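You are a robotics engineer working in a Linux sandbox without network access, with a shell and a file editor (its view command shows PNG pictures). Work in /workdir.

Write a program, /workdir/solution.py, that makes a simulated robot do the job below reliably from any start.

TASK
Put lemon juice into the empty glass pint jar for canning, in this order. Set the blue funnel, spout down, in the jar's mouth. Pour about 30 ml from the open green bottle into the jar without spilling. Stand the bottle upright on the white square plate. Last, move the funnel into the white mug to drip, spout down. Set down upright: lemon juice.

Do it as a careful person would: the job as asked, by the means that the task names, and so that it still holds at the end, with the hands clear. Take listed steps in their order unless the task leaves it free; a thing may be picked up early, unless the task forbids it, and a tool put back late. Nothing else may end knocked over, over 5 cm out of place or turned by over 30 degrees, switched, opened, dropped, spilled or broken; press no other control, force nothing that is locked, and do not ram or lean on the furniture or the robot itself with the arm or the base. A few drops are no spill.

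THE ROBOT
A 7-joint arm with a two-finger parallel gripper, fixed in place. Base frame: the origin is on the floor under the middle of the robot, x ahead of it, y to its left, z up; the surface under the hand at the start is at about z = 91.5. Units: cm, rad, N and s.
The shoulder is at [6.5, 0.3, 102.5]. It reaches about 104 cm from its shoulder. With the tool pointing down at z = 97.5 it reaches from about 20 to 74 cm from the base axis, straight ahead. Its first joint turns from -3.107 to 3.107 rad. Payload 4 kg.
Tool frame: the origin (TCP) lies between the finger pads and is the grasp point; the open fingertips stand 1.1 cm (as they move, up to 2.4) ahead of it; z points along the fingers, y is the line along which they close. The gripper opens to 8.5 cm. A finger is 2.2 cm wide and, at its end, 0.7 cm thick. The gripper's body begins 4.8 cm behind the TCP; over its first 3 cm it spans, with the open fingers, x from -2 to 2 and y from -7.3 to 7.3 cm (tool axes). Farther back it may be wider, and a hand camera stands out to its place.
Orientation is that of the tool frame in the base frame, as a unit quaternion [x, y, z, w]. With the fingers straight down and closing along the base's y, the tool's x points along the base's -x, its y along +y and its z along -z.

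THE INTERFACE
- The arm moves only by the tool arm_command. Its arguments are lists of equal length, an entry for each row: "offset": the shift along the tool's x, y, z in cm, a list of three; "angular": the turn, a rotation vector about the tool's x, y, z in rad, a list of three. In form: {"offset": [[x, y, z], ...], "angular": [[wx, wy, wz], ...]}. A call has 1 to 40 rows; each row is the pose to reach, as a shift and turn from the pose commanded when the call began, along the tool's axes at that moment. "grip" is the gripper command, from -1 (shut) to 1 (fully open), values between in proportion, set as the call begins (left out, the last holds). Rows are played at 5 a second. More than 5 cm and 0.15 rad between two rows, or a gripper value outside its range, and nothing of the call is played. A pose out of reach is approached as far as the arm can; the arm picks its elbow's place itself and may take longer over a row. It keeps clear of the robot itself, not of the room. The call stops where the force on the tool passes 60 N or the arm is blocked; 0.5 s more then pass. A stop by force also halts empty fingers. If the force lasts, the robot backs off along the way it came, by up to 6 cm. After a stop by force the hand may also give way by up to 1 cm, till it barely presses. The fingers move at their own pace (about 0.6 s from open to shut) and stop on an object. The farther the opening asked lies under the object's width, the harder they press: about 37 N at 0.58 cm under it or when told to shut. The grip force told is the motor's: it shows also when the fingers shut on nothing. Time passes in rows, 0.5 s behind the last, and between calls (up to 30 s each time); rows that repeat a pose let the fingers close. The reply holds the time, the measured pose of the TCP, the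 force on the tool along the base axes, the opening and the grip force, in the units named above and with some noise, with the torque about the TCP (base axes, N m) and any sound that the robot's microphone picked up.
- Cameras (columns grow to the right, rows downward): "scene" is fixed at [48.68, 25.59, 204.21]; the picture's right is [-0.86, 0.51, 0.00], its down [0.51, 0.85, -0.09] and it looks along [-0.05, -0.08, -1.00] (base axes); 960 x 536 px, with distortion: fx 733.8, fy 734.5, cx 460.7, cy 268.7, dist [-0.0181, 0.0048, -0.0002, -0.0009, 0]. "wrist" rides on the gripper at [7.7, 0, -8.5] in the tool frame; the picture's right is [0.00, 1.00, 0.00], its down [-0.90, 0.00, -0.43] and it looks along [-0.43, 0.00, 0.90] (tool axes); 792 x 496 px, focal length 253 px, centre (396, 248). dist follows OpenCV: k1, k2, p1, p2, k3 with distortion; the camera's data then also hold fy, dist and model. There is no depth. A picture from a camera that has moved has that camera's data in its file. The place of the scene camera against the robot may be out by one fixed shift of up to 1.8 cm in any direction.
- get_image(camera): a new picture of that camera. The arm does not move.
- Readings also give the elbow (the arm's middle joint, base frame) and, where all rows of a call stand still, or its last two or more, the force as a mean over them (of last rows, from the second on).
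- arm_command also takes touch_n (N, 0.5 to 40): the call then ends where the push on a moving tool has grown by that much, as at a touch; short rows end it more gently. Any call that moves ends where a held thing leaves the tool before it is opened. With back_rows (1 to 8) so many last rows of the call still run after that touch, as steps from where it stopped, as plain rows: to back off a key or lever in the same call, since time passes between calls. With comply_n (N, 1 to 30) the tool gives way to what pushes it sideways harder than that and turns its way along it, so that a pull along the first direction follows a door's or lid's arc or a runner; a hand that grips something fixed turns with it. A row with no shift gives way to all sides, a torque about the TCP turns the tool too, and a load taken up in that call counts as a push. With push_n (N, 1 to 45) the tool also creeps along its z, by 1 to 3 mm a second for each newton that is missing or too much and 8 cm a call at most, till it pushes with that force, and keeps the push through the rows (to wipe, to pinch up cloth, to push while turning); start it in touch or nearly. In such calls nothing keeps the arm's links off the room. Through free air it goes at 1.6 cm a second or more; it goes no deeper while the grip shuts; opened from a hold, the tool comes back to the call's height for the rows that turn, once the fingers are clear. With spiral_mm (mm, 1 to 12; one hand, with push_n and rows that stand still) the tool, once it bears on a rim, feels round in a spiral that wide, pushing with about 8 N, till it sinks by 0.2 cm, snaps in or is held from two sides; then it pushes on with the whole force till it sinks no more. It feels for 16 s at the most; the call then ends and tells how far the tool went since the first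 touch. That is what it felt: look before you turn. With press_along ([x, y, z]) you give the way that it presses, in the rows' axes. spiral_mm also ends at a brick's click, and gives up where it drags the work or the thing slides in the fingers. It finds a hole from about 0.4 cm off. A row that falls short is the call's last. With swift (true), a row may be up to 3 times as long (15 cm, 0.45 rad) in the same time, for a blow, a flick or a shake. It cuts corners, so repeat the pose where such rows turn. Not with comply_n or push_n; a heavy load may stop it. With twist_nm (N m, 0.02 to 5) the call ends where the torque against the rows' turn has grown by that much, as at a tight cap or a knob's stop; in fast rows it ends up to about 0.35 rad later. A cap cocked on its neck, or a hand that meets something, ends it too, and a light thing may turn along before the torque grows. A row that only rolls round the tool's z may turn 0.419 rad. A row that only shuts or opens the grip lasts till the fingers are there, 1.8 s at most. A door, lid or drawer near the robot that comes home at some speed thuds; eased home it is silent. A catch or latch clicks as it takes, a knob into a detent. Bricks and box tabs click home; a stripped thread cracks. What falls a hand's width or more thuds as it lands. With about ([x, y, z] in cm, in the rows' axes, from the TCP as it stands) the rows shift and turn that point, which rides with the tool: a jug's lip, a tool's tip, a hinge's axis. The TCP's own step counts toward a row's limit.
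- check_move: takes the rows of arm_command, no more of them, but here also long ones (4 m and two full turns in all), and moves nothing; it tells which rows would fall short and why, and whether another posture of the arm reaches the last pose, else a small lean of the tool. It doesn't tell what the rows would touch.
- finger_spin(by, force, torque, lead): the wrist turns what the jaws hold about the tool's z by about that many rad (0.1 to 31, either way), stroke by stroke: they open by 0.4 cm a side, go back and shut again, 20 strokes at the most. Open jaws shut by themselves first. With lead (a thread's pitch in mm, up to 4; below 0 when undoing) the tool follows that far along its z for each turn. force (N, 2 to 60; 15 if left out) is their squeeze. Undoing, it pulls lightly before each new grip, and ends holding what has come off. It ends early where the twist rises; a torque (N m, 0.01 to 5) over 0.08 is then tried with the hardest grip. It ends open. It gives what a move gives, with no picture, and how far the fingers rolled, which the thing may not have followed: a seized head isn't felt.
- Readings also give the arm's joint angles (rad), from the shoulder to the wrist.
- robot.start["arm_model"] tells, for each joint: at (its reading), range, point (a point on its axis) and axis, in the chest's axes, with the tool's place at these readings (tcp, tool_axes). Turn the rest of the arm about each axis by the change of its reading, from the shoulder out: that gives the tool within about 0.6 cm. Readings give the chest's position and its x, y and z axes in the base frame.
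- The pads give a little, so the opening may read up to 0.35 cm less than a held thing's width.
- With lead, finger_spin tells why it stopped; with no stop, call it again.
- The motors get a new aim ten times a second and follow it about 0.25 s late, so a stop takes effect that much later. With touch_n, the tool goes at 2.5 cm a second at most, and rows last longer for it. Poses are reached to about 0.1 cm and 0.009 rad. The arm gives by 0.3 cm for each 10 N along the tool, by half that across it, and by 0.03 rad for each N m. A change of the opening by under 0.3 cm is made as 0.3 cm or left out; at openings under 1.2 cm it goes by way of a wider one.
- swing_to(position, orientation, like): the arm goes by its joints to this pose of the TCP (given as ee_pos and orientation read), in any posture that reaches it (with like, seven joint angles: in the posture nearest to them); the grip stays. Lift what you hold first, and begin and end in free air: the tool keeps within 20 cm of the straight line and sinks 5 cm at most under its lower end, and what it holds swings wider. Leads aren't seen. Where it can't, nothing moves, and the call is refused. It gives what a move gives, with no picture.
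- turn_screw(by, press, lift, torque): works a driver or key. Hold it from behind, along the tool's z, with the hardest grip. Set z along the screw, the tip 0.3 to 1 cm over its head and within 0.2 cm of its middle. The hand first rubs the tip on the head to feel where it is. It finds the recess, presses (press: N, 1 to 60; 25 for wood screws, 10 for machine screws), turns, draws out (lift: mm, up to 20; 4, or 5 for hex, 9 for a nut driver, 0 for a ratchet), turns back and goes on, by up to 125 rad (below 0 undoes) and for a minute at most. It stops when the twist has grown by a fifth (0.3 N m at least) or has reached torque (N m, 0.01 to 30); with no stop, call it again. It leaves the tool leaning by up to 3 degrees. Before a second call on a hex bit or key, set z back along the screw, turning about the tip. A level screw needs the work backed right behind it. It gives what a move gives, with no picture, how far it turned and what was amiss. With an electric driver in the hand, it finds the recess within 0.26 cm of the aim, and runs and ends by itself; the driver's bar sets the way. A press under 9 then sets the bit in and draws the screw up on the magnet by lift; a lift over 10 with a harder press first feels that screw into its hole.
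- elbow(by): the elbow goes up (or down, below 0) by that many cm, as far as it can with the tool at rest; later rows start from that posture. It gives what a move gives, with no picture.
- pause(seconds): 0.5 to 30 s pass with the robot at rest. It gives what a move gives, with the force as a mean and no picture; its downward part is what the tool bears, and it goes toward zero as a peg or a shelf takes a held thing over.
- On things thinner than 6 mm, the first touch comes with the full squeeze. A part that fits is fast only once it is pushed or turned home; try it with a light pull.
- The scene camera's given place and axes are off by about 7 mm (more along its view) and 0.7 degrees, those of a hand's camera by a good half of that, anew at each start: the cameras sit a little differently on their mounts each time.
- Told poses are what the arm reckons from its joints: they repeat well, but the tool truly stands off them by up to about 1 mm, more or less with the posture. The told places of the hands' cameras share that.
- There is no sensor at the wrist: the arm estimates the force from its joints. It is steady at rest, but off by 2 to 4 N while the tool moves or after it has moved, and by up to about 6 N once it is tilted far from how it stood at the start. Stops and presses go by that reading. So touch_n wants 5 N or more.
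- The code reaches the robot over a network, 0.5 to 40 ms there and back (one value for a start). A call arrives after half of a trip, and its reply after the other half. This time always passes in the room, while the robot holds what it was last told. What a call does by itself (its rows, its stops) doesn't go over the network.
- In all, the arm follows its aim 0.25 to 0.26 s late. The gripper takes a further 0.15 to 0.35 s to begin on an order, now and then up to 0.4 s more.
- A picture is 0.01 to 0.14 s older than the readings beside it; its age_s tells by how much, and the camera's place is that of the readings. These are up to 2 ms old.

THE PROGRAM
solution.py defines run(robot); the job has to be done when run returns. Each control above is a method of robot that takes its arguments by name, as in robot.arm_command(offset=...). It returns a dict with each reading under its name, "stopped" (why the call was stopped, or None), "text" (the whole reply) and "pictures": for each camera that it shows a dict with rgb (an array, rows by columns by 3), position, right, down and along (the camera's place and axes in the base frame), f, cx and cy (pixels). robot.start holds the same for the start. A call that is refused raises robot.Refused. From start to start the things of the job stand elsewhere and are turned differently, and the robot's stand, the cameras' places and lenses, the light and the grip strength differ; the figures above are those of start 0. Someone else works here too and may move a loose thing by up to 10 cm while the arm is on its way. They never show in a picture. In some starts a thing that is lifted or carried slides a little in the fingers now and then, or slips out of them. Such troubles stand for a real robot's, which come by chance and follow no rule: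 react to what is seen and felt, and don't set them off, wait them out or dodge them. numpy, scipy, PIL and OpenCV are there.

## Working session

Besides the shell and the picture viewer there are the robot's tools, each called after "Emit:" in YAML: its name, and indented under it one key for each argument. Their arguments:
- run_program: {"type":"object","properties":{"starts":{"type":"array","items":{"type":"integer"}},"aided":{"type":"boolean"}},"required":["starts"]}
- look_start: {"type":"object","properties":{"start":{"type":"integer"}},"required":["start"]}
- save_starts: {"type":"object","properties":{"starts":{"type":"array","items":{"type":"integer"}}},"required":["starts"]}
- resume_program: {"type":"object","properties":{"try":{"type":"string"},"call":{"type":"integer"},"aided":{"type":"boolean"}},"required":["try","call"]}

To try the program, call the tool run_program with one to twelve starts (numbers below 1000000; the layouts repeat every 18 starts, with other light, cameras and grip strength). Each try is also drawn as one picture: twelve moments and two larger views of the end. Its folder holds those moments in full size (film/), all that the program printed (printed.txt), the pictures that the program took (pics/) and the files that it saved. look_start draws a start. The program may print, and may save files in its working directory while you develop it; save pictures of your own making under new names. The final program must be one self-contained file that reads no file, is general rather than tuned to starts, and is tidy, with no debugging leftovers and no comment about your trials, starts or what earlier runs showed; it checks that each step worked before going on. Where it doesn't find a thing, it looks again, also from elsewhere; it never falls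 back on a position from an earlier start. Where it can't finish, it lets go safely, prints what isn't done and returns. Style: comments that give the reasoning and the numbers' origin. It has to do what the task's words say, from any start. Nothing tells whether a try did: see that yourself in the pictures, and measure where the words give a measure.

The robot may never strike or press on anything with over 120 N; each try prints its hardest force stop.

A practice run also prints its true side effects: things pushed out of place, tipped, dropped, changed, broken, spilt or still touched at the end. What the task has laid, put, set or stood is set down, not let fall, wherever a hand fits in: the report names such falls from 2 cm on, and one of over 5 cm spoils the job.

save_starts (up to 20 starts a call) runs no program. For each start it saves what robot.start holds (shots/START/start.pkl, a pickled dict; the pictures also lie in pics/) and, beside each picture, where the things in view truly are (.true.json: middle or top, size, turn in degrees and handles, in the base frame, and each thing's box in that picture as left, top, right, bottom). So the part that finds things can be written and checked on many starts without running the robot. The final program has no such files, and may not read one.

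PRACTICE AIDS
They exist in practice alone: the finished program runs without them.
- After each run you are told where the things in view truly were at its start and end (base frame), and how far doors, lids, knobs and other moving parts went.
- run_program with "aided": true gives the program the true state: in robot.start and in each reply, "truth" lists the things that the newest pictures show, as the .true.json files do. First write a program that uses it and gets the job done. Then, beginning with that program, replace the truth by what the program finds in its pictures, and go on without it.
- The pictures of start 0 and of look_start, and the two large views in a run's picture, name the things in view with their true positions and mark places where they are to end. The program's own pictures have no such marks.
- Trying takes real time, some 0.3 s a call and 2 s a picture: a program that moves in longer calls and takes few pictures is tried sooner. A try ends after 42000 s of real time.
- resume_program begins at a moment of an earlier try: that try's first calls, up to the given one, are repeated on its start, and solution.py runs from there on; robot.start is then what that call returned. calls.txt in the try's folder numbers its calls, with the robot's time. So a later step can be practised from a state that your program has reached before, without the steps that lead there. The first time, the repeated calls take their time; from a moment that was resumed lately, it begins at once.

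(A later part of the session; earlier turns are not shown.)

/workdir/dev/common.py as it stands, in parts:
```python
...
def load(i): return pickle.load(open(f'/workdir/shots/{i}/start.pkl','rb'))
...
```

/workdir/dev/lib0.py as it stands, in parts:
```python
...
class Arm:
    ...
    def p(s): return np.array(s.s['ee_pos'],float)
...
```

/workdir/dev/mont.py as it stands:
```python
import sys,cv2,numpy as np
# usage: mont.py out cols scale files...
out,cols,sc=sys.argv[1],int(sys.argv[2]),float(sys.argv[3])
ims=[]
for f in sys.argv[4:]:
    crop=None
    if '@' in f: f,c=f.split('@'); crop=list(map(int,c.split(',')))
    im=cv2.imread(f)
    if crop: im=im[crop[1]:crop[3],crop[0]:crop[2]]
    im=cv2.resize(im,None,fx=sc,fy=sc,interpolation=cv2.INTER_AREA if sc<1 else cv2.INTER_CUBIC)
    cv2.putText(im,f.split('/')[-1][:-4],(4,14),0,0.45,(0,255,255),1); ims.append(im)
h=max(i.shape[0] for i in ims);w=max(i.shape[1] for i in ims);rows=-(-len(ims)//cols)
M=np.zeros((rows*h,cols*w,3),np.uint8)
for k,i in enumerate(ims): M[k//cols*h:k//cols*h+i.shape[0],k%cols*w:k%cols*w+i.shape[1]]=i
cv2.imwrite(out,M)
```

```bash
cd /workdir; ls . dev runs runs/009_start0 runs/009_start0/pics; cat dev/common.py dev/lib0.py dev/kin.py dev/iktest.py
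```

```text
.:
dev
pics
runs
shots
solution.py
start0

dev:
cal.py
cal0.npy
common.py
e1.py
e2.py
e3.py
e4.py
e5.py
e6.py
e7.py
e7b.py
e8.py
fill.py
flow0.py
hand.py
iktest.py
kin.py
lev0.py
lev1.py
lib0.py
mont.py
prof.py
vol.py

runs:
002_start0
003_start14
004_start14
005_start14
006_start14
007_start14
008_start14
009_start0
009_start1
009_start10
009_start11
009_start2
009_start3
009_start4
009_start5
009_start6
009_start7
009_start8
009_start9

runs/009_start0:
calls.txt
film
film.png
pics
printed.txt
solution.py

runs/009_start0/pics:
000_scene.json
000_scene.png
000_wrist.json
000_wrist.png
004_wrist.json
004_wrist.png
005_scene.json
005_scene.png
007_wrist.json
007_wrist.png
010_wrist.json
010_wrist.png
012_wrist.json
012_wrist.png
import numpy as np, cv2, json, pickle
from scipy.spatial.transform import Rotation as Rot
def load(i): return pickle.load(open(f'/workdir/shots/{i}/start.pkl','rb'))
def truth(i):
    T={}
    for c in ['scene','wrist']:
        for t in json.load(open(f'/workdir/shots/{i}/pics/000_{c}.true.json'))['things']: T[t['name']]=t
    return T
def camK(p):
    return np.array([[p['f'],0,p['cx']],[0,p.get('fy',p['f']),p['cy']],[0,0,1.]]), np.array(p.get('dist',[0,0,0,0,0]),float)
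def camR(p): return np.array([p['right'],p['down'],p['along']],float)
def proj(p,X):
    K,d=camK(p); X=np.asarray(X,float).reshape(-1,3)
    Y=(X-np.array(p['position']))@camR(p).T
    return cv2.projectPoints(Y,np.zeros(3),np.zeros(3),K,d)[0].reshape(-1,2)
def ray(p,uv):
    K,d=camK(p); n=cv2.undistortPoints(np.asarray(uv,float).reshape(-1,1,2),K,d).reshape(-1,2)
    return np.c_[n,np.ones(len(n))]@camR(p)
def onz(p,uv,z):
    r=ray(p,uv); c=np.array(p['position']); return c+r*((z-c[2])/r[:,2])[:,None]
def ony(p,uv,y):
    r=ray(p,uv); c=np.array(p['position']); return c+r*((y-c[1])/r[:,1])[:,None]
def tri(ps,uvs):
    A=np.zeros((3,3));b=np.zeros(3)
    for p,uv in zip(ps,uvs):
        r=ray(p,uv)[0]; r/=np.linalg.norm(r); M=np.eye(3)-np.outer(r,r); A+=M; b+=M@np.array(p['position'])
    return np.linalg.solve(A,b)
def loadpic(path):
    p=json.load(open(path[:-4]+'.json')); p['rgb']=cv2.imread(path)[:,:,::-1].copy(); return p
np.set_printoptions(precision=3,suppress=True,linewidth=160)
def corr(p,c):
    q=dict(p); R=camR(p); q['position']=np.array(p['position'])+c[:3]@R
    R2=Rot.from_rotvec(c[3:]).as_matrix().T@R; q['right'],q['down'],q['along']=R2; return q
def circ(c,r,z,n=120): t=np.linspace(0,2*np.pi,n,endpoint=False); return np.c_[c[0]+r*np.cos(t),c[1]+r*np.sin(t),np.full(n,z)]
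def rz(p,uv,ax):
    r=ray(p,uv); c=np.array(p['position']); d=np.array(ax)-c[:2]
    t=(r[:,:2]@d)/(r[:,:2]**2).sum(1); X=c+r*t[:,None]
    e=X[:,:2]-ax; s=np.sign(r[:,0]*e[:,1]-r[:,1]*e[:,0])
    return np.c_[s*np.linalg.norm(e,axis=1),X[:,2]-91.5].round(2)
def overlay(p,ctr,half,pts,size=540):
    u=proj(p,ctr)[0]; x0,y0=int(u[0]-half),int(u[1]-half); s=size/(2*half)
    im=cv2.warpAffine(p['rgb'][...,::-1].copy(),np.array([[s,0,-s*(x0-.5)-.5],[0,s,-s*(y0-.5)-.5]]),(size,size),flags=cv2.INTER_CUBIC)
    for P in pts:
        for u in (proj(p,P)-[x0,y0]+.5)*s-.5: cv2.circle(im,tuple(np.round(u).astype(int)),1,(0,0,255),-1)
    return im
import numpy as np, cv2, json, pickle
from scipy.spatial.transform import Rotation as Rot
np.set_printoptions(precision=3,suppress=True,linewidth=160)
def frame(yaw,pitch,roll=0.):
    """tool z heads along yaw, pitch below level; tool x (camera side) up/back"""
    y,p=np.radians(yaw),np.radians(pitch)
    z=np.array([np.cos(y)*np.cos(p),np.sin(y)*np.cos(p),-np.sin(p)])
    x=np.array([np.cos(y)*np.sin(p),np.sin(y)*np.sin(p),np.cos(p)])
    return np.c_[x,np.cross(z,x),z]@Rot.from_rotvec([0,0,np.radians(roll)]).as_matrix()
class Arm:
    def __init__(s,robot): s.r=robot; s.s=robot.start; s.n=0
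    @property
    def p(s): return np.array(s.s['ee_pos'],float)
    @property
    def R(s): return Rot.from_quat(s.s['orientation']).as_matrix()
    def rows(s,poses,**kw):
        p0,R0=s.p,s.R
        s.s=s.r.arm_command(offset=[(R0.T@(p-p0)).tolist() for p,R in poses],angular=[Rot.from_matrix(R0.T@R).as_rotvec().tolist() for p,R in poses],**kw)
        if s.s['stopped']: print('STOP',s.s['stopped'])
        return s.s
    def move(s,p,R=None,step=3.5,astep=0.12,**kw):
        p=np.array(p,float); R=s.R if R is None else R
        p0,R0=s.p,s.R; w=Rot.from_matrix(R0.T@R).as_rotvec()
        n=int(max(1,np.ceil(np.linalg.norm(p-p0)/step),np.ceil(np.linalg.norm(w)/astep)))
        P=[(p0+(p-p0)*k/n,R0@Rot.from_rotvec(w*k/n).as_matrix()) for k in range(1,n+1)]
        for i in range(0,n,40):
            s.rows(P[i:i+40],**kw)
            if s.s['stopped']: break
        return s.s
    def swing(s,p,R,like=None):
        kw={} if like is None else dict(like=list(like))
        s.s=s.r.swing_to(position=list(map(float,p)),orientation=Rot.from_matrix(R).as_quat().tolist(),**kw); return s.s
    def grip(s,g,n=1): return s.rows([(s.p,s.R)]*n,grip=g)
    def pic(s,cam='wrist'):
        o=s.r.get_image(camera=cam); s.last=o; return o['pictures'][cam]
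class Kin:
    def __init__(s,start):
        m=start['arm_model']; A=np.array(start['chest axes']).T; c=np.array(start['chest position'])
        s.q0=np.array(m['at']); s.rng=np.array(m['range']); s.pt=np.array(m['point'])@A.T+c; s.ax=np.array(m['axis'])@A.T
        s.ax/=np.linalg.norm(s.ax,axis=1)[:,None]
        s.tcp=A@np.array(m['tcp'])+c; s.R0=A@np.array(m['tool_axes']).T
        s.K=np.array([[[0,-a[2],a[1]],[a[2],0,-a[0]],[-a[1],a[0],0]] for a in s.ax]); s.K2=s.K@s.K
    def fk(s,q):
        R=np.eye(3);t=np.zeros(3);P=np.zeros((7,3));W=np.zeros((7,3)); d=q-s.q0
        E=np.eye(3)+np.sin(d)[:,None,None]*s.K+(1-np.cos(d))[:,None,None]*s.K2
        for i in range(7):
            P[i]=R@s.pt[i]+t; W[i]=R@s.ax[i]; R=R@E[i]; t=P[i]-R@s.pt[i]
        return R@s.tcp+t,R@s.R0,P,W
from common import *
exec(open('lib0.py').read()); exec(open('kin.py').read())
K=Kin(load(14))
def follow(q,q1,gain=0,n=30):
    q=np.array(q,float); p0,R0,_,_=K.fk(q); p1,R1,_,_=K.fk(np.array(q1)); w=Rot.from_matrix(R0.T@R1).as_rotvec()
    for k in list(range(1,n+1))+[n]*3:
        p,R,P,W=K.fk(q); e=np.r_[(p0+(p1-p0)*k/n-p)/100,Rot.from_matrix(R0@Rot.from_rotvec(w*k/n).as_matrix()@R.T).as_rotvec()]
        J=np.r_[np.cross(W,p-P).T/100,W.T]; q+=np.linalg.pinv(J)@e
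    return q
for a,b in [([-1.148,0.833,-1.311,1.714,-0.703,0.841,1.773],[-0.798,1.101,-1.292,1.794,-0.74,0.377,1.99]),
 ([-0.801,0.974,-1.288,1.749,-0.777,0.459,1.901],[-0.981,1.011,-1.192,1.583,-0.508,1.133,1.836]),
 ([0.894,-0.122,1.258,1.468,-0.344,1.456,1.073],[1.585,-0.709,1.749,1.855,-0.501,1.061,1.717]),
 ([1.585,-0.709,1.749,1.855,-0.501,1.061,1.717],[1.738,-1.03,1.723,2.009,-0.689,0.764,1.974]),
 ([-1.241,1.096,-1.489,1.539,0.468,1.258,2.822],[-1.168,0.885,-1.611,1.15,0.304,1.641,2.756]),
 ([-0.981,1.011,-1.192,1.583,-0.508,1.133,1.836],[-1.171,1.239,-1.508,1.902,-0.555,-0.175,1.799])]:
    q=follow(a,b); print(q,np.array(b),K.fk(q)[2][3],K.fk(np.array(b))[2][3])
for q in ([0,0,0,1.3,0,1.2,0],[0,-.3,0,1.5,0,1.2,0]):
    p,R,P,W=K.fk(np.array(q,float)); print(p,R[:,2],R[:,0],P[3],P[5])
```

```bash
cd /workdir/dev; cat cal.py vol.py e8.py e2.py e7.py
```

```text
from common import *
from scipy.optimize import least_squares
from scipy.ndimage import map_coordinates, gaussian_filter
import sys,glob
np.set_printoptions(precision=3,suppress=True,linewidth=160)
D='/workdir/runs/002_start0/pics/'
def blue(p):
    f=p['rgb'].astype(np.float32); return (f[...,2]-f[...,0])/(f[...,2]+f[...,0]+20)
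def corr(p,c):
    q=dict(p); R=camR(p); q['position']=np.array(p['position'])+c[:3]@R
    R2=Rot.from_rotvec(c[3:]).as_matrix().T@R; q['right'],q['down'],q['along']=R2; return q
def circ(c,r,z,n=120): t=np.linspace(0,2*np.pi,n,endpoint=False); return np.c_[c[0]+r*np.cos(t),c[1]+r*np.sin(t),np.full(n,z)]
def edges(p,c,r,z,w):
    u=proj(p,circ(c,r,z)); t=np.roll(u,-1,0)-np.roll(u,1,0); n=np.c_[t[:,1],-t[:,0]]; n/=np.linalg.norm(n,axis=1)[:,None]
    n*=np.sign(((u-u.mean(0))*n).sum()); s=np.arange(-w,w+.01,.25)
    f=p['rgb'].astype(np.float32); B=gaussian_filter(f[...,2]-f[...,0],.6)
    P=u[:,None]+n[:,None]*s[None,:,None]; v=map_coordinates(B,[P[...,1],P[...,0]],order=1)
    g=v[:,:-8]-v[:,8:]; k=g.argmax(1); ok=(g.max(1)>25)
    wgt=np.clip(g-0.6*g.max(1)[:,None],0,None); ss=(wgt*s[4:-4]).sum(1)/(wgt.sum(1)+1e-9)
    return (u+n*ss[:,None])[ok]
ps=[loadpic(D+n+'_wrist.png') for n in ['003','006','009','012','018','020','025']]
x=np.r_[np.zeros(6),47.7,4.5,5.8,97.3]
for w in (14,5,4):
    E=[edges(corr(p,x[:6]),x[6:8],x[8],x[9],w) for p in ps]
    def res(x):
        o=[]
        for p,e in zip(ps,E):
            q=corr(p,x[:6]); X=onz(q,e,x[9]); d=X[:,:2]-x[6:8]; d*=(x[8]/np.linalg.norm(d,axis=1))[:,None]
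            o.append((np.linalg.norm(X[:,:2]-x[6:8],axis=1)-x[8])*253/np.linalg.norm(X-q['position'],axis=1))
        return np.concatenate(o)
    r=least_squares(res,x,loss='cauchy',f_scale=.4); x=r.x
    print(x,np.degrees(x[3:6]),np.median(abs(r.fun)),len(r.fun))
print(np.sqrt(np.diag(np.linalg.inv(r.jac.T@r.jac)))*.3)
np.save('cal0.npy',x[:6])
out=[]
for n,box in [('006',(300,130,480,310)),('020',(310,290,490,470)),('025',(270,220,450,400))]:
    p=corr(loadpic(D+n+'_wrist.png'),x[:6]); im=cv2.resize(p['rgb'][box[1]:box[3],box[0]:box[2],::-1],None,fx=3,fy=3,interpolation=cv2.INTER_CUBIC)
    for r,z in [(x[8],x[9]-91.5),(5.45,x[9]-91.5),(2.45,1.9),(2.35,0),(2.65,0)]:
        for u in (proj(p,circ(x[6:8],r,91.5+z,50))-box[:2]+.5)*3-.5: cv2.circle(im,tuple(np.round(u).astype(int)),1,(0,0,255),-1)
    out.append(im)
cv2.imwrite('/tmp/m.png',np.hstack(out))
import numpy as np
Z=[0.2,0.8,15.5,17.7,19.5,20.7,21.2,21.6,22.1,24.35]; Rr=[3.3,3.8,3.8,3.68,3.2,2.5,2.0,1.62,1.17,1.15]
def V(th,head=0):
    z=np.linspace(Z[0],Z[-1],2000); r=np.interp(z,Z,Rr); t=np.radians(th)
    # height = z cos - x sin ; lip at x=+r_lip
    h=Z[-1]*np.cos(t)-Rr[-1]*np.sin(t)+head
    x=np.clip((z*np.cos(t)-h)/max(np.sin(t),1e-6)/r,-1,1)
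    return np.trapezoid(r*r*(np.arccos(x)-x*np.sqrt(1-x*x)),z)
if __name__=='__main__':
    for th in range(40,100,3): print(th,round(V(th)),round(V(th)-V(th+1),1))
    z=np.linspace(.2,24,500)
    for h in (12,14,15,16,17,18,19): print(h,round(np.trapezoid(np.pi*np.interp(z,Z,Rr)**2*(z<h),z)))
def run(robot):
    a=Arm(robot)
    a.move(a.p+[0,0,4])
    a.swing([30,-4,130],frame(0,55),like=[0,-.5,0,1.7,0,1.1,0]); a.pic(); print(a.s['joint angles'],a.s['time'])
    a.pic('scene')
    a.move([30,16,130],frame(10,55)); a.pic()
    a.move([50,16,130],frame(30,60)); a.pic()
    a.move([48,-4,130],frame(-20,60)); a.pic(); print(a.s['joint angles'],a.s['time'])
def T(o): return {t['name']:t for t in o['truth']}
def wallgrip(az,tilt=38.):
    """hand leans out along az; z down the wall; y = wall normal"""
    u=np.array([np.cos(np.radians(az)),np.sin(np.radians(az)),0]); t=np.radians(tilt); up=np.array([0,0,1.])
    z=-(u*np.sin(t)+up*np.cos(t)); y=u*np.cos(t)-up*np.sin(t)
    return u,np.c_[np.cross(y,z),y,z]
def show(a,tag):
    o=a.s; print(tag,o['time'],o['ee_pos'],o['force'],o.get('mean force'),o['ft_torque'],o['opening'],o['grip_force'],o['joint angles'])
def tr(a,*names):
    a.pic('scene'); t=T(a.last)
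    for n in names: print('   ',n,{k:v for k,v in t.get(n,{}).items() if k not in('name','size')})
def run(robot):
    a=Arm(robot); t=T(robot.start)
    F=np.array(t['canning funnel']['centre']);J=np.array(t['pint jar']['centre']);B=np.array(t['lemon juice bottle']['centre'])
    u,R=wallgrip(-100)
    if R[0,0]>0: R=R@np.diag([-1,-1,1])
    g=np.r_[F[:2],91.5+5.75]+u*5.69+R[:,2]*0.7
    a.move([g[0],g[1],122],grip=-0.3); a.move(g-R[:,2]*8,R); show(a,'pre'); a.pic()
    a.move(g,step=1.5); a.pic(); a.grip(-1,3); show(a,'grip'); a.pic(); tr(a,'canning funnel')
    a.move(g+[0,0,18],step=2); show(a,'lift'); a.pic(); tr(a,'canning funnel')
    g2=g+np.r_[J[:2]-F[:2],0]
    a.move(g2+[0,0,18]); a.move(g2+[0,0,14]); a.pic(); show(a,'over')
    a.move(g2+[0,0,9.8],step=.4,touch_n=5); show(a,'in'); print(a.p-g2); a.pic(); tr(a,'canning funnel','pint jar')
    a.grip(-0.6,3); a.move(a.p-R[:,2]*5,step=1); a.pic(); tr(a,'canning funnel','pint jar')
    a.move(a.p+[0,0,8],grip=1)
    R=frame(70,12); g=np.r_[B[:2],91.5+14]
    a.swing(g-R[:,2]*14+[0,0,8],R); show(a,'sw'); a.pic(); a.move(g-R[:,2]*9); a.pic(); a.pic('scene')
    a.move(g,step=1.5,touch_n=8); a.pic(); a.s=robot.pause(seconds=3); show(a,'at')
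    a.grip(0.6,4); show(a,'grip'); a.pic(); tr(a,'lemon juice bottle')
    a.move(g+[0,0,5],step=1); a.s=robot.pause(seconds=3); show(a,'lift'); a.pic(); tr(a,'lemon juice bottle')
    a.move(np.r_[J[0]+12,J[1],91.5+18],frame(90,12),step=1.5,astep=.06); a.s=robot.pause(seconds=3); show(a,'near'); a.pic(); tr(a,'lemon juice bottle')
def T(o): return {t['name']:t for t in o['truth']}
def wallgrip(az,tilt=44.):
    """hand leans out along az; z down the wall; y = wall normal"""
    u=np.array([np.cos(np.radians(az)),np.sin(np.radians(az)),0]); t=np.radians(tilt); up=np.array([0,0,1.])
    z=-(u*np.sin(t)+up*np.cos(t)); y=u*np.cos(t)-up*np.sin(t)
    return u,np.c_[np.cross(y,z),y,z]
def show(a,tag):
    o=a.s; print(tag,o['time'],o['ee_pos'],o['force'],o.get('mean force'),o['ft_torque'],o['opening'],o['grip_force'],o['joint angles'])
def tr(a,*names):
    a.pic('scene'); t=T(a.last)
    for n in names: print('   ',n,{k:v for k,v in t.get(n,{}).items() if k not in('name','size')})
def run(robot):
    a=Arm(robot); t=T(robot.start)
    F=np.array(t['canning funnel']['centre']);J=np.array(t['pint jar']['centre']);B=np.array(t['lemon juice bottle']['centre'])
    u,R=wallgrip(-100)
    if R[0,0]>0: R=R@np.diag([-1,-1,1])
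    g=np.r_[F[:2],91.5+5.75]+u*5.69+R[:,2]*0.7
    a.move([g[0],g[1],122],grip=-0.3); a.move(g-R[:,2]*8,R); show(a,'pre')
    a.move(g,step=1.5); a.grip(-1,3); show(a,'grip'); tr(a,'canning funnel')
    a.move(g+[0,0,18],step=2); show(a,'lift'); tr(a,'canning funnel')
    g2=g+np.r_[J[:2]-F[:2],0]
    a.move(g2+[0,0,18]); a.move(g2+[0,0,14]); show(a,'over')
    a.move(g2+[0,0,9.8],step=.4,touch_n=5); show(a,'in'); print(a.p-g2); tr(a,'canning funnel','pint jar')
    a.grip(-0.6,3); a.move(a.p-R[:,2]*5,step=1); tr(a,'canning funnel','pint jar')
    a.move(a.p+[0,0,8],grip=1)
    R=frame(70,5); g=np.r_[B[:2],91.5+15.3]
    a.swing(g-R[:,2]*14+[0,0,8],R); show(a,'sw'); a.move(g-R[:,2]*9); a.pic('scene')
    a.move(g,step=1.5,touch_n=8); a.s=robot.pause(seconds=3); show(a,'at')
    a.grip(-1,4); show(a,'grip'); tr(a,'lemon juice bottle')
    a.move(g+[0,0,5],step=1); a.s=robot.pause(seconds=3); show(a,'lift'); tr(a,'lemon juice bottle')
    a.move(np.r_[J[0]+12,J[1],91.5+19.5],frame(90,5),step=1.5,astep=.06); a.s=robot.pause(seconds=3); show(a,'near'); tr(a,'lemon juice bottle')
    pour(a,robot)
BZ=np.array([0,15.5,17.7,19.5,20.7,21.2,21.6,22.1,24.35]); BR=np.array([3.9,3.9,3.78,3.3,2.6,2.1,1.75,1.55,1.25])
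def liph(th,s,clear=0.6):
    z=np.linspace(0,24.35,200); r=np.interp(z,BZ,BR)+clear; t=np.radians(th); L=24.35-z
    hx=s-L*np.sin(t)+(r-1.2)*np.cos(t); v=-L*np.cos(t)-(r-1.2)*np.sin(t)
    m=hx>-5.93-clear
    return -v[m].min() if m.any() else 0
def pour(a,robot):
    R0=frame(90,5); J=np.array([40.6,12.3,107.9])
    d=np.array([-1.,0,0]); ax=np.cross([0,0,1],d)
    H=max(0,liph(60,-1.0))
    def pose(th):
        Q=Rot.from_rotvec(ax*np.radians(th)).as_matrix()
        s=np.interp(th,[0,60],[-12,-1.0]); h=liph(th,s) if th>=60 else max(liph(th,s),np.interp(th,[0,60],[12,H]))
        lip=J+[0,0,h]+d*s
        return lip-Q@(np.array([0,0,9.05])+d*1.2),Q@R0
    print([(t,pose(t)[0].round(1).tolist()) for t in range(0,90,10)])
    def go(ts): a.rows([pose(t) for t in ts])
    def tilt(): return np.degrees(np.arccos((a.R@R0.T)[2,2]))
    a.move(*pose(0),step=1); a.s=robot.pause(seconds=2); a.pic(); print(a.s['opening'],a.s['grip_force'])
    for t in [75,77.5]:
        go(list(np.linspace(0,t-8,15)[1:])); go(np.linspace(t-8,t,5)[1:])
        for k in range(4): a.pic(); a.s=robot.pause(seconds=.5)
        a.pic()
        print(t,round(tilt(),2))
        go(np.linspace(t,t-10,4)[1:]); a.pic(); go(np.linspace(t-10,0,14)[1:]); a.s=robot.pause(seconds=2); a.pic(); a.pic('scene')
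```

```bash
cd /workdir/dev; python mont.py /tmp/m.png 2 1 ../runs/009_start0/pics/004_wrist.png ../runs/009_start0/pics/007_wrist.png ../runs/009_start0/pics/010_wrist.png ../runs/009_start0/pics/012_wrist.png; cat ../runs/009_start0/printed.txt; cat ../runs/009_start0/pics/004_wrist.json; cat ../runs/009_start0/pics/005_scene.json
```

```text
[0.047, -0.515, 0.141, 1.539, 0.012, 1.503, 0.101] 10.2
[0.396, -0.042, 0.332, 1.213, 0.211, 1.485, -0.372] 18.7
{"position": [31.5, -4.0, 141.3], "right": [-0.0008, -1.0, -0.0011], "down": [-0.9866, 0.001, -0.1629], "along": [0.1629, 0.001, -0.9866], "f": 253.0, "cx": 396.0, "cy": 248.0, "age_s": 0.099}{"position": [48.68, 25.59, 204.21], "right": [-0.8585, 0.5128, 0.0], "down": [0.5106, 0.8547, -0.0936], "along": [-0.048, -0.0803, -0.9956], "f": 733.8, "cx": 460.7, "cy": 268.7, "fy": 734.5, "dist": [-0.0181, 0.0048, -0.0002, -0.0009, 0], "model": "radial", "age_s": 0.118}
```

View /tmp/m.png

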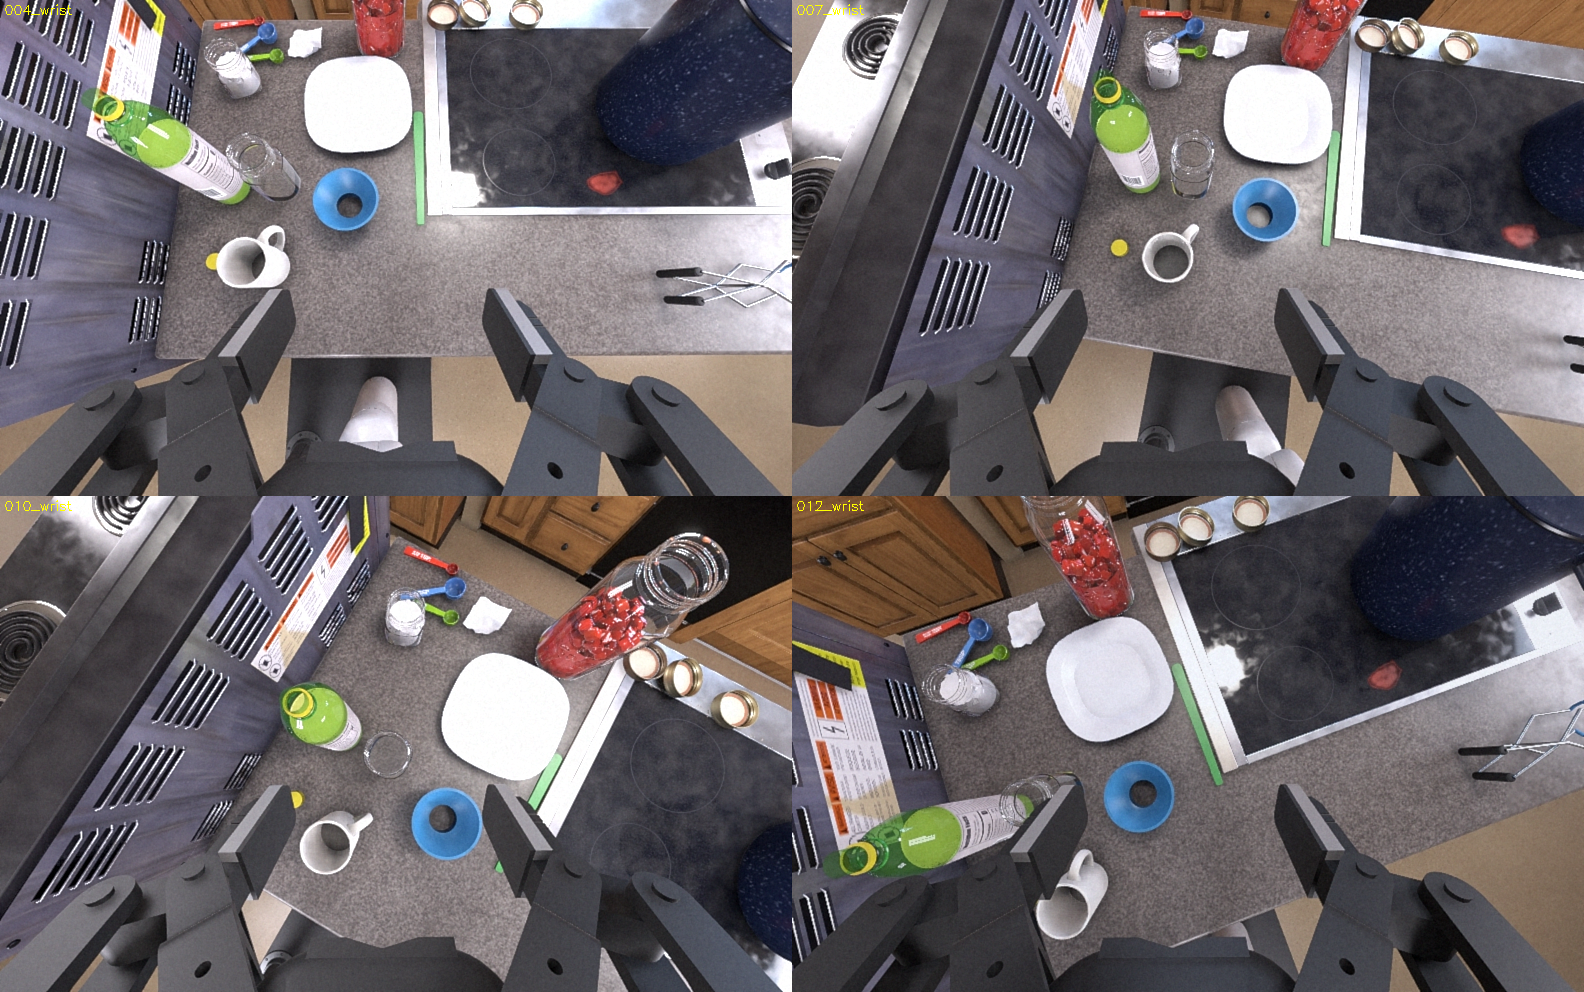

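View /workdir/runs/009_start0/pics/005_scene.png

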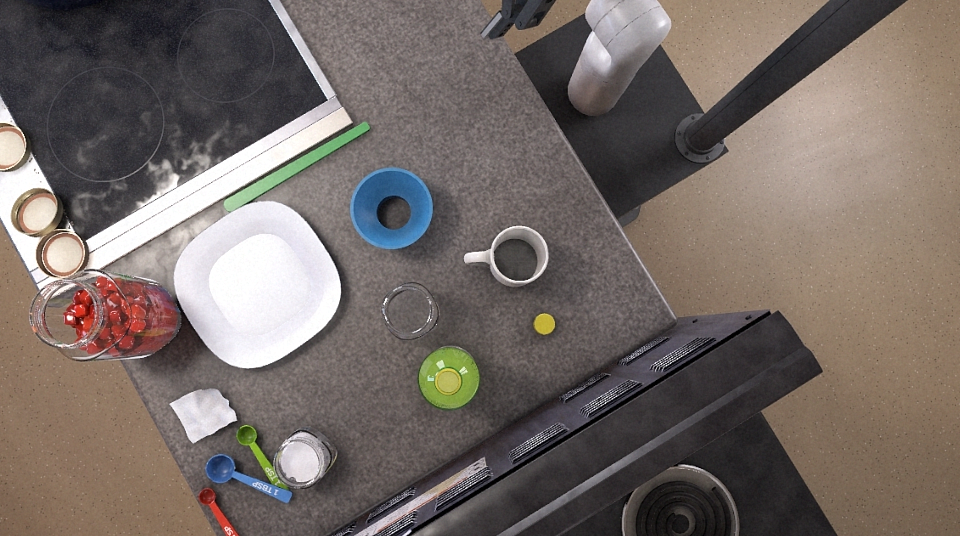

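```bash
cd /workdir/dev; python mont.py /tmp/m.png 3 0.62 $(for i in 0 1 2 3 4 5 6 7 8 9 10 11; do echo ../runs/009_start$i/pics/005_scene.png; done); python - <<'E'
from common import *
for i in range(18):
    s=load(i); p=s['pictures']['scene']; print(i,np.round(p['position'],1),np.round(p['along'],2),round(p['f']),p['rgb'].shape,s['ee_pos'],s['pictures']['wrist']['f'],s['pictures']['wrist']['position'])
E
```

```text
0 [ 48.7  25.6 204.2] [-0.05 -0.08 -1.  ] 734 (536, 960, 3) [37.41, 3.29, 125.38] 253.0 [ 29.78   3.31 133.79]
1 [ 55.8  12.8 204.3] [-0.11 -0.13 -0.98] 734 (536, 960, 3) [35.94, -11.07, 125.43] 253.0 [ 28.29 -11.03 133.79]
2 [ 56.   25.2 203.8] [-0.06 -0.19 -0.98] 734 (536, 960, 3) [37.23, -5.22, 125.43] 253.0 [ 29.51  -5.16 133.8 ]
3 [ 52.4  15.4 203.7] [-0.08 -0.18 -0.98] 687 (536, 960, 3) [30.56, -21.98, 125.41] 253.0 [ 22.85 -22.02 133.79]
4 [ 63.5  29.  202.3] [-0.12 -0.28 -0.95] 734 (536, 960, 3) [32.69, 18.63, 127.91] 253.0 [ 24.99  18.59 136.27]
5 [ 33.7  16.3 206.6] [ 0.04 -0.14 -0.99] 734 (536, 960, 3) [31.29, 33.7, 125.45] 253.0 [ 23.61  33.72 133.84]
6 [ 62.8 -25.8 198.4] [-0.27  0.18 -0.95] 494 (536, 960, 3) [37.32, -4.55, 127.71] 253.0 [ 29.65  -4.55 136.09]
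7 [ 53.8  15.5 203.8] [-0.09 -0.13 -0.99] 734 (536, 960, 3) [35.54, -12.35, 125.38] 253.0 [ 27.86 -12.38 133.76]
8 [ 62.5   9.9 203.3] [-0.25 -0.13 -0.96] 616 (536, 960, 3) [31.02, -21.24, 125.46] 253.0 [ 23.37 -21.24 133.87]
9 [ 55.   -5.9 205.3] [-0.08  0.13 -0.99] 579 (536, 960, 3) [38.46, 25.17, 125.38] 253.0 [ 30.56  25.21 133.69]
10 [ 44.3  30.3 204.2] [-0.04 -0.21 -0.98] 734 (536, 960, 3) [36.79, -7.84, 125.43] 253.0 [ 29.12  -7.84 133.8 ]
11 [ 69.2  25.7 200. ] [-0.22 -0.27 -0.94] 651 (536, 960, 3) [34.16, 15.8, 125.43] 253.0 [ 26.48  15.75 133.83]
12 [ 42.4  44.  198.5] [ 0.   -0.37 -0.93] 734 (536, 960, 3) [37.43, -3.74, 125.42] 253.0 [ 29.68  -3.71 133.77]
13 [ 59.1  28.3 205.3] [-0.08 -0.17 -0.98] 734 (536, 960, 3) [34.13, 15.88, 125.44] 253.0 [ 26.43  15.87 133.82]
14 [ 55.5  26.6 202.5] [-0.13 -0.26 -0.96] 668 (536, 960, 3) [35.31, 12.93, 125.42] 253.0 [ 27.57  12.98 133.77]
15 [ 61.5  31.1 203. ] [-0.2  -0.32 -0.93] 616 (536, 960, 3) [34.97, 13.9, 125.44] 253.0 [ 27.23  13.91 133.81]
16 [ 52.7  37.7 203. ] [-0.11 -0.27 -0.96] 733 (536, 960, 3) [36.15, -10.23, 125.39] 253.0 [ 28.52 -10.23 133.78]
17 [ 46.8  20.5 205.8] [ 0.01 -0.12 -0.99] 734 (536, 960, 3) [36.13, -10.49, 125.37] 253.0 [ 28.4  -10.47 133.76]
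```

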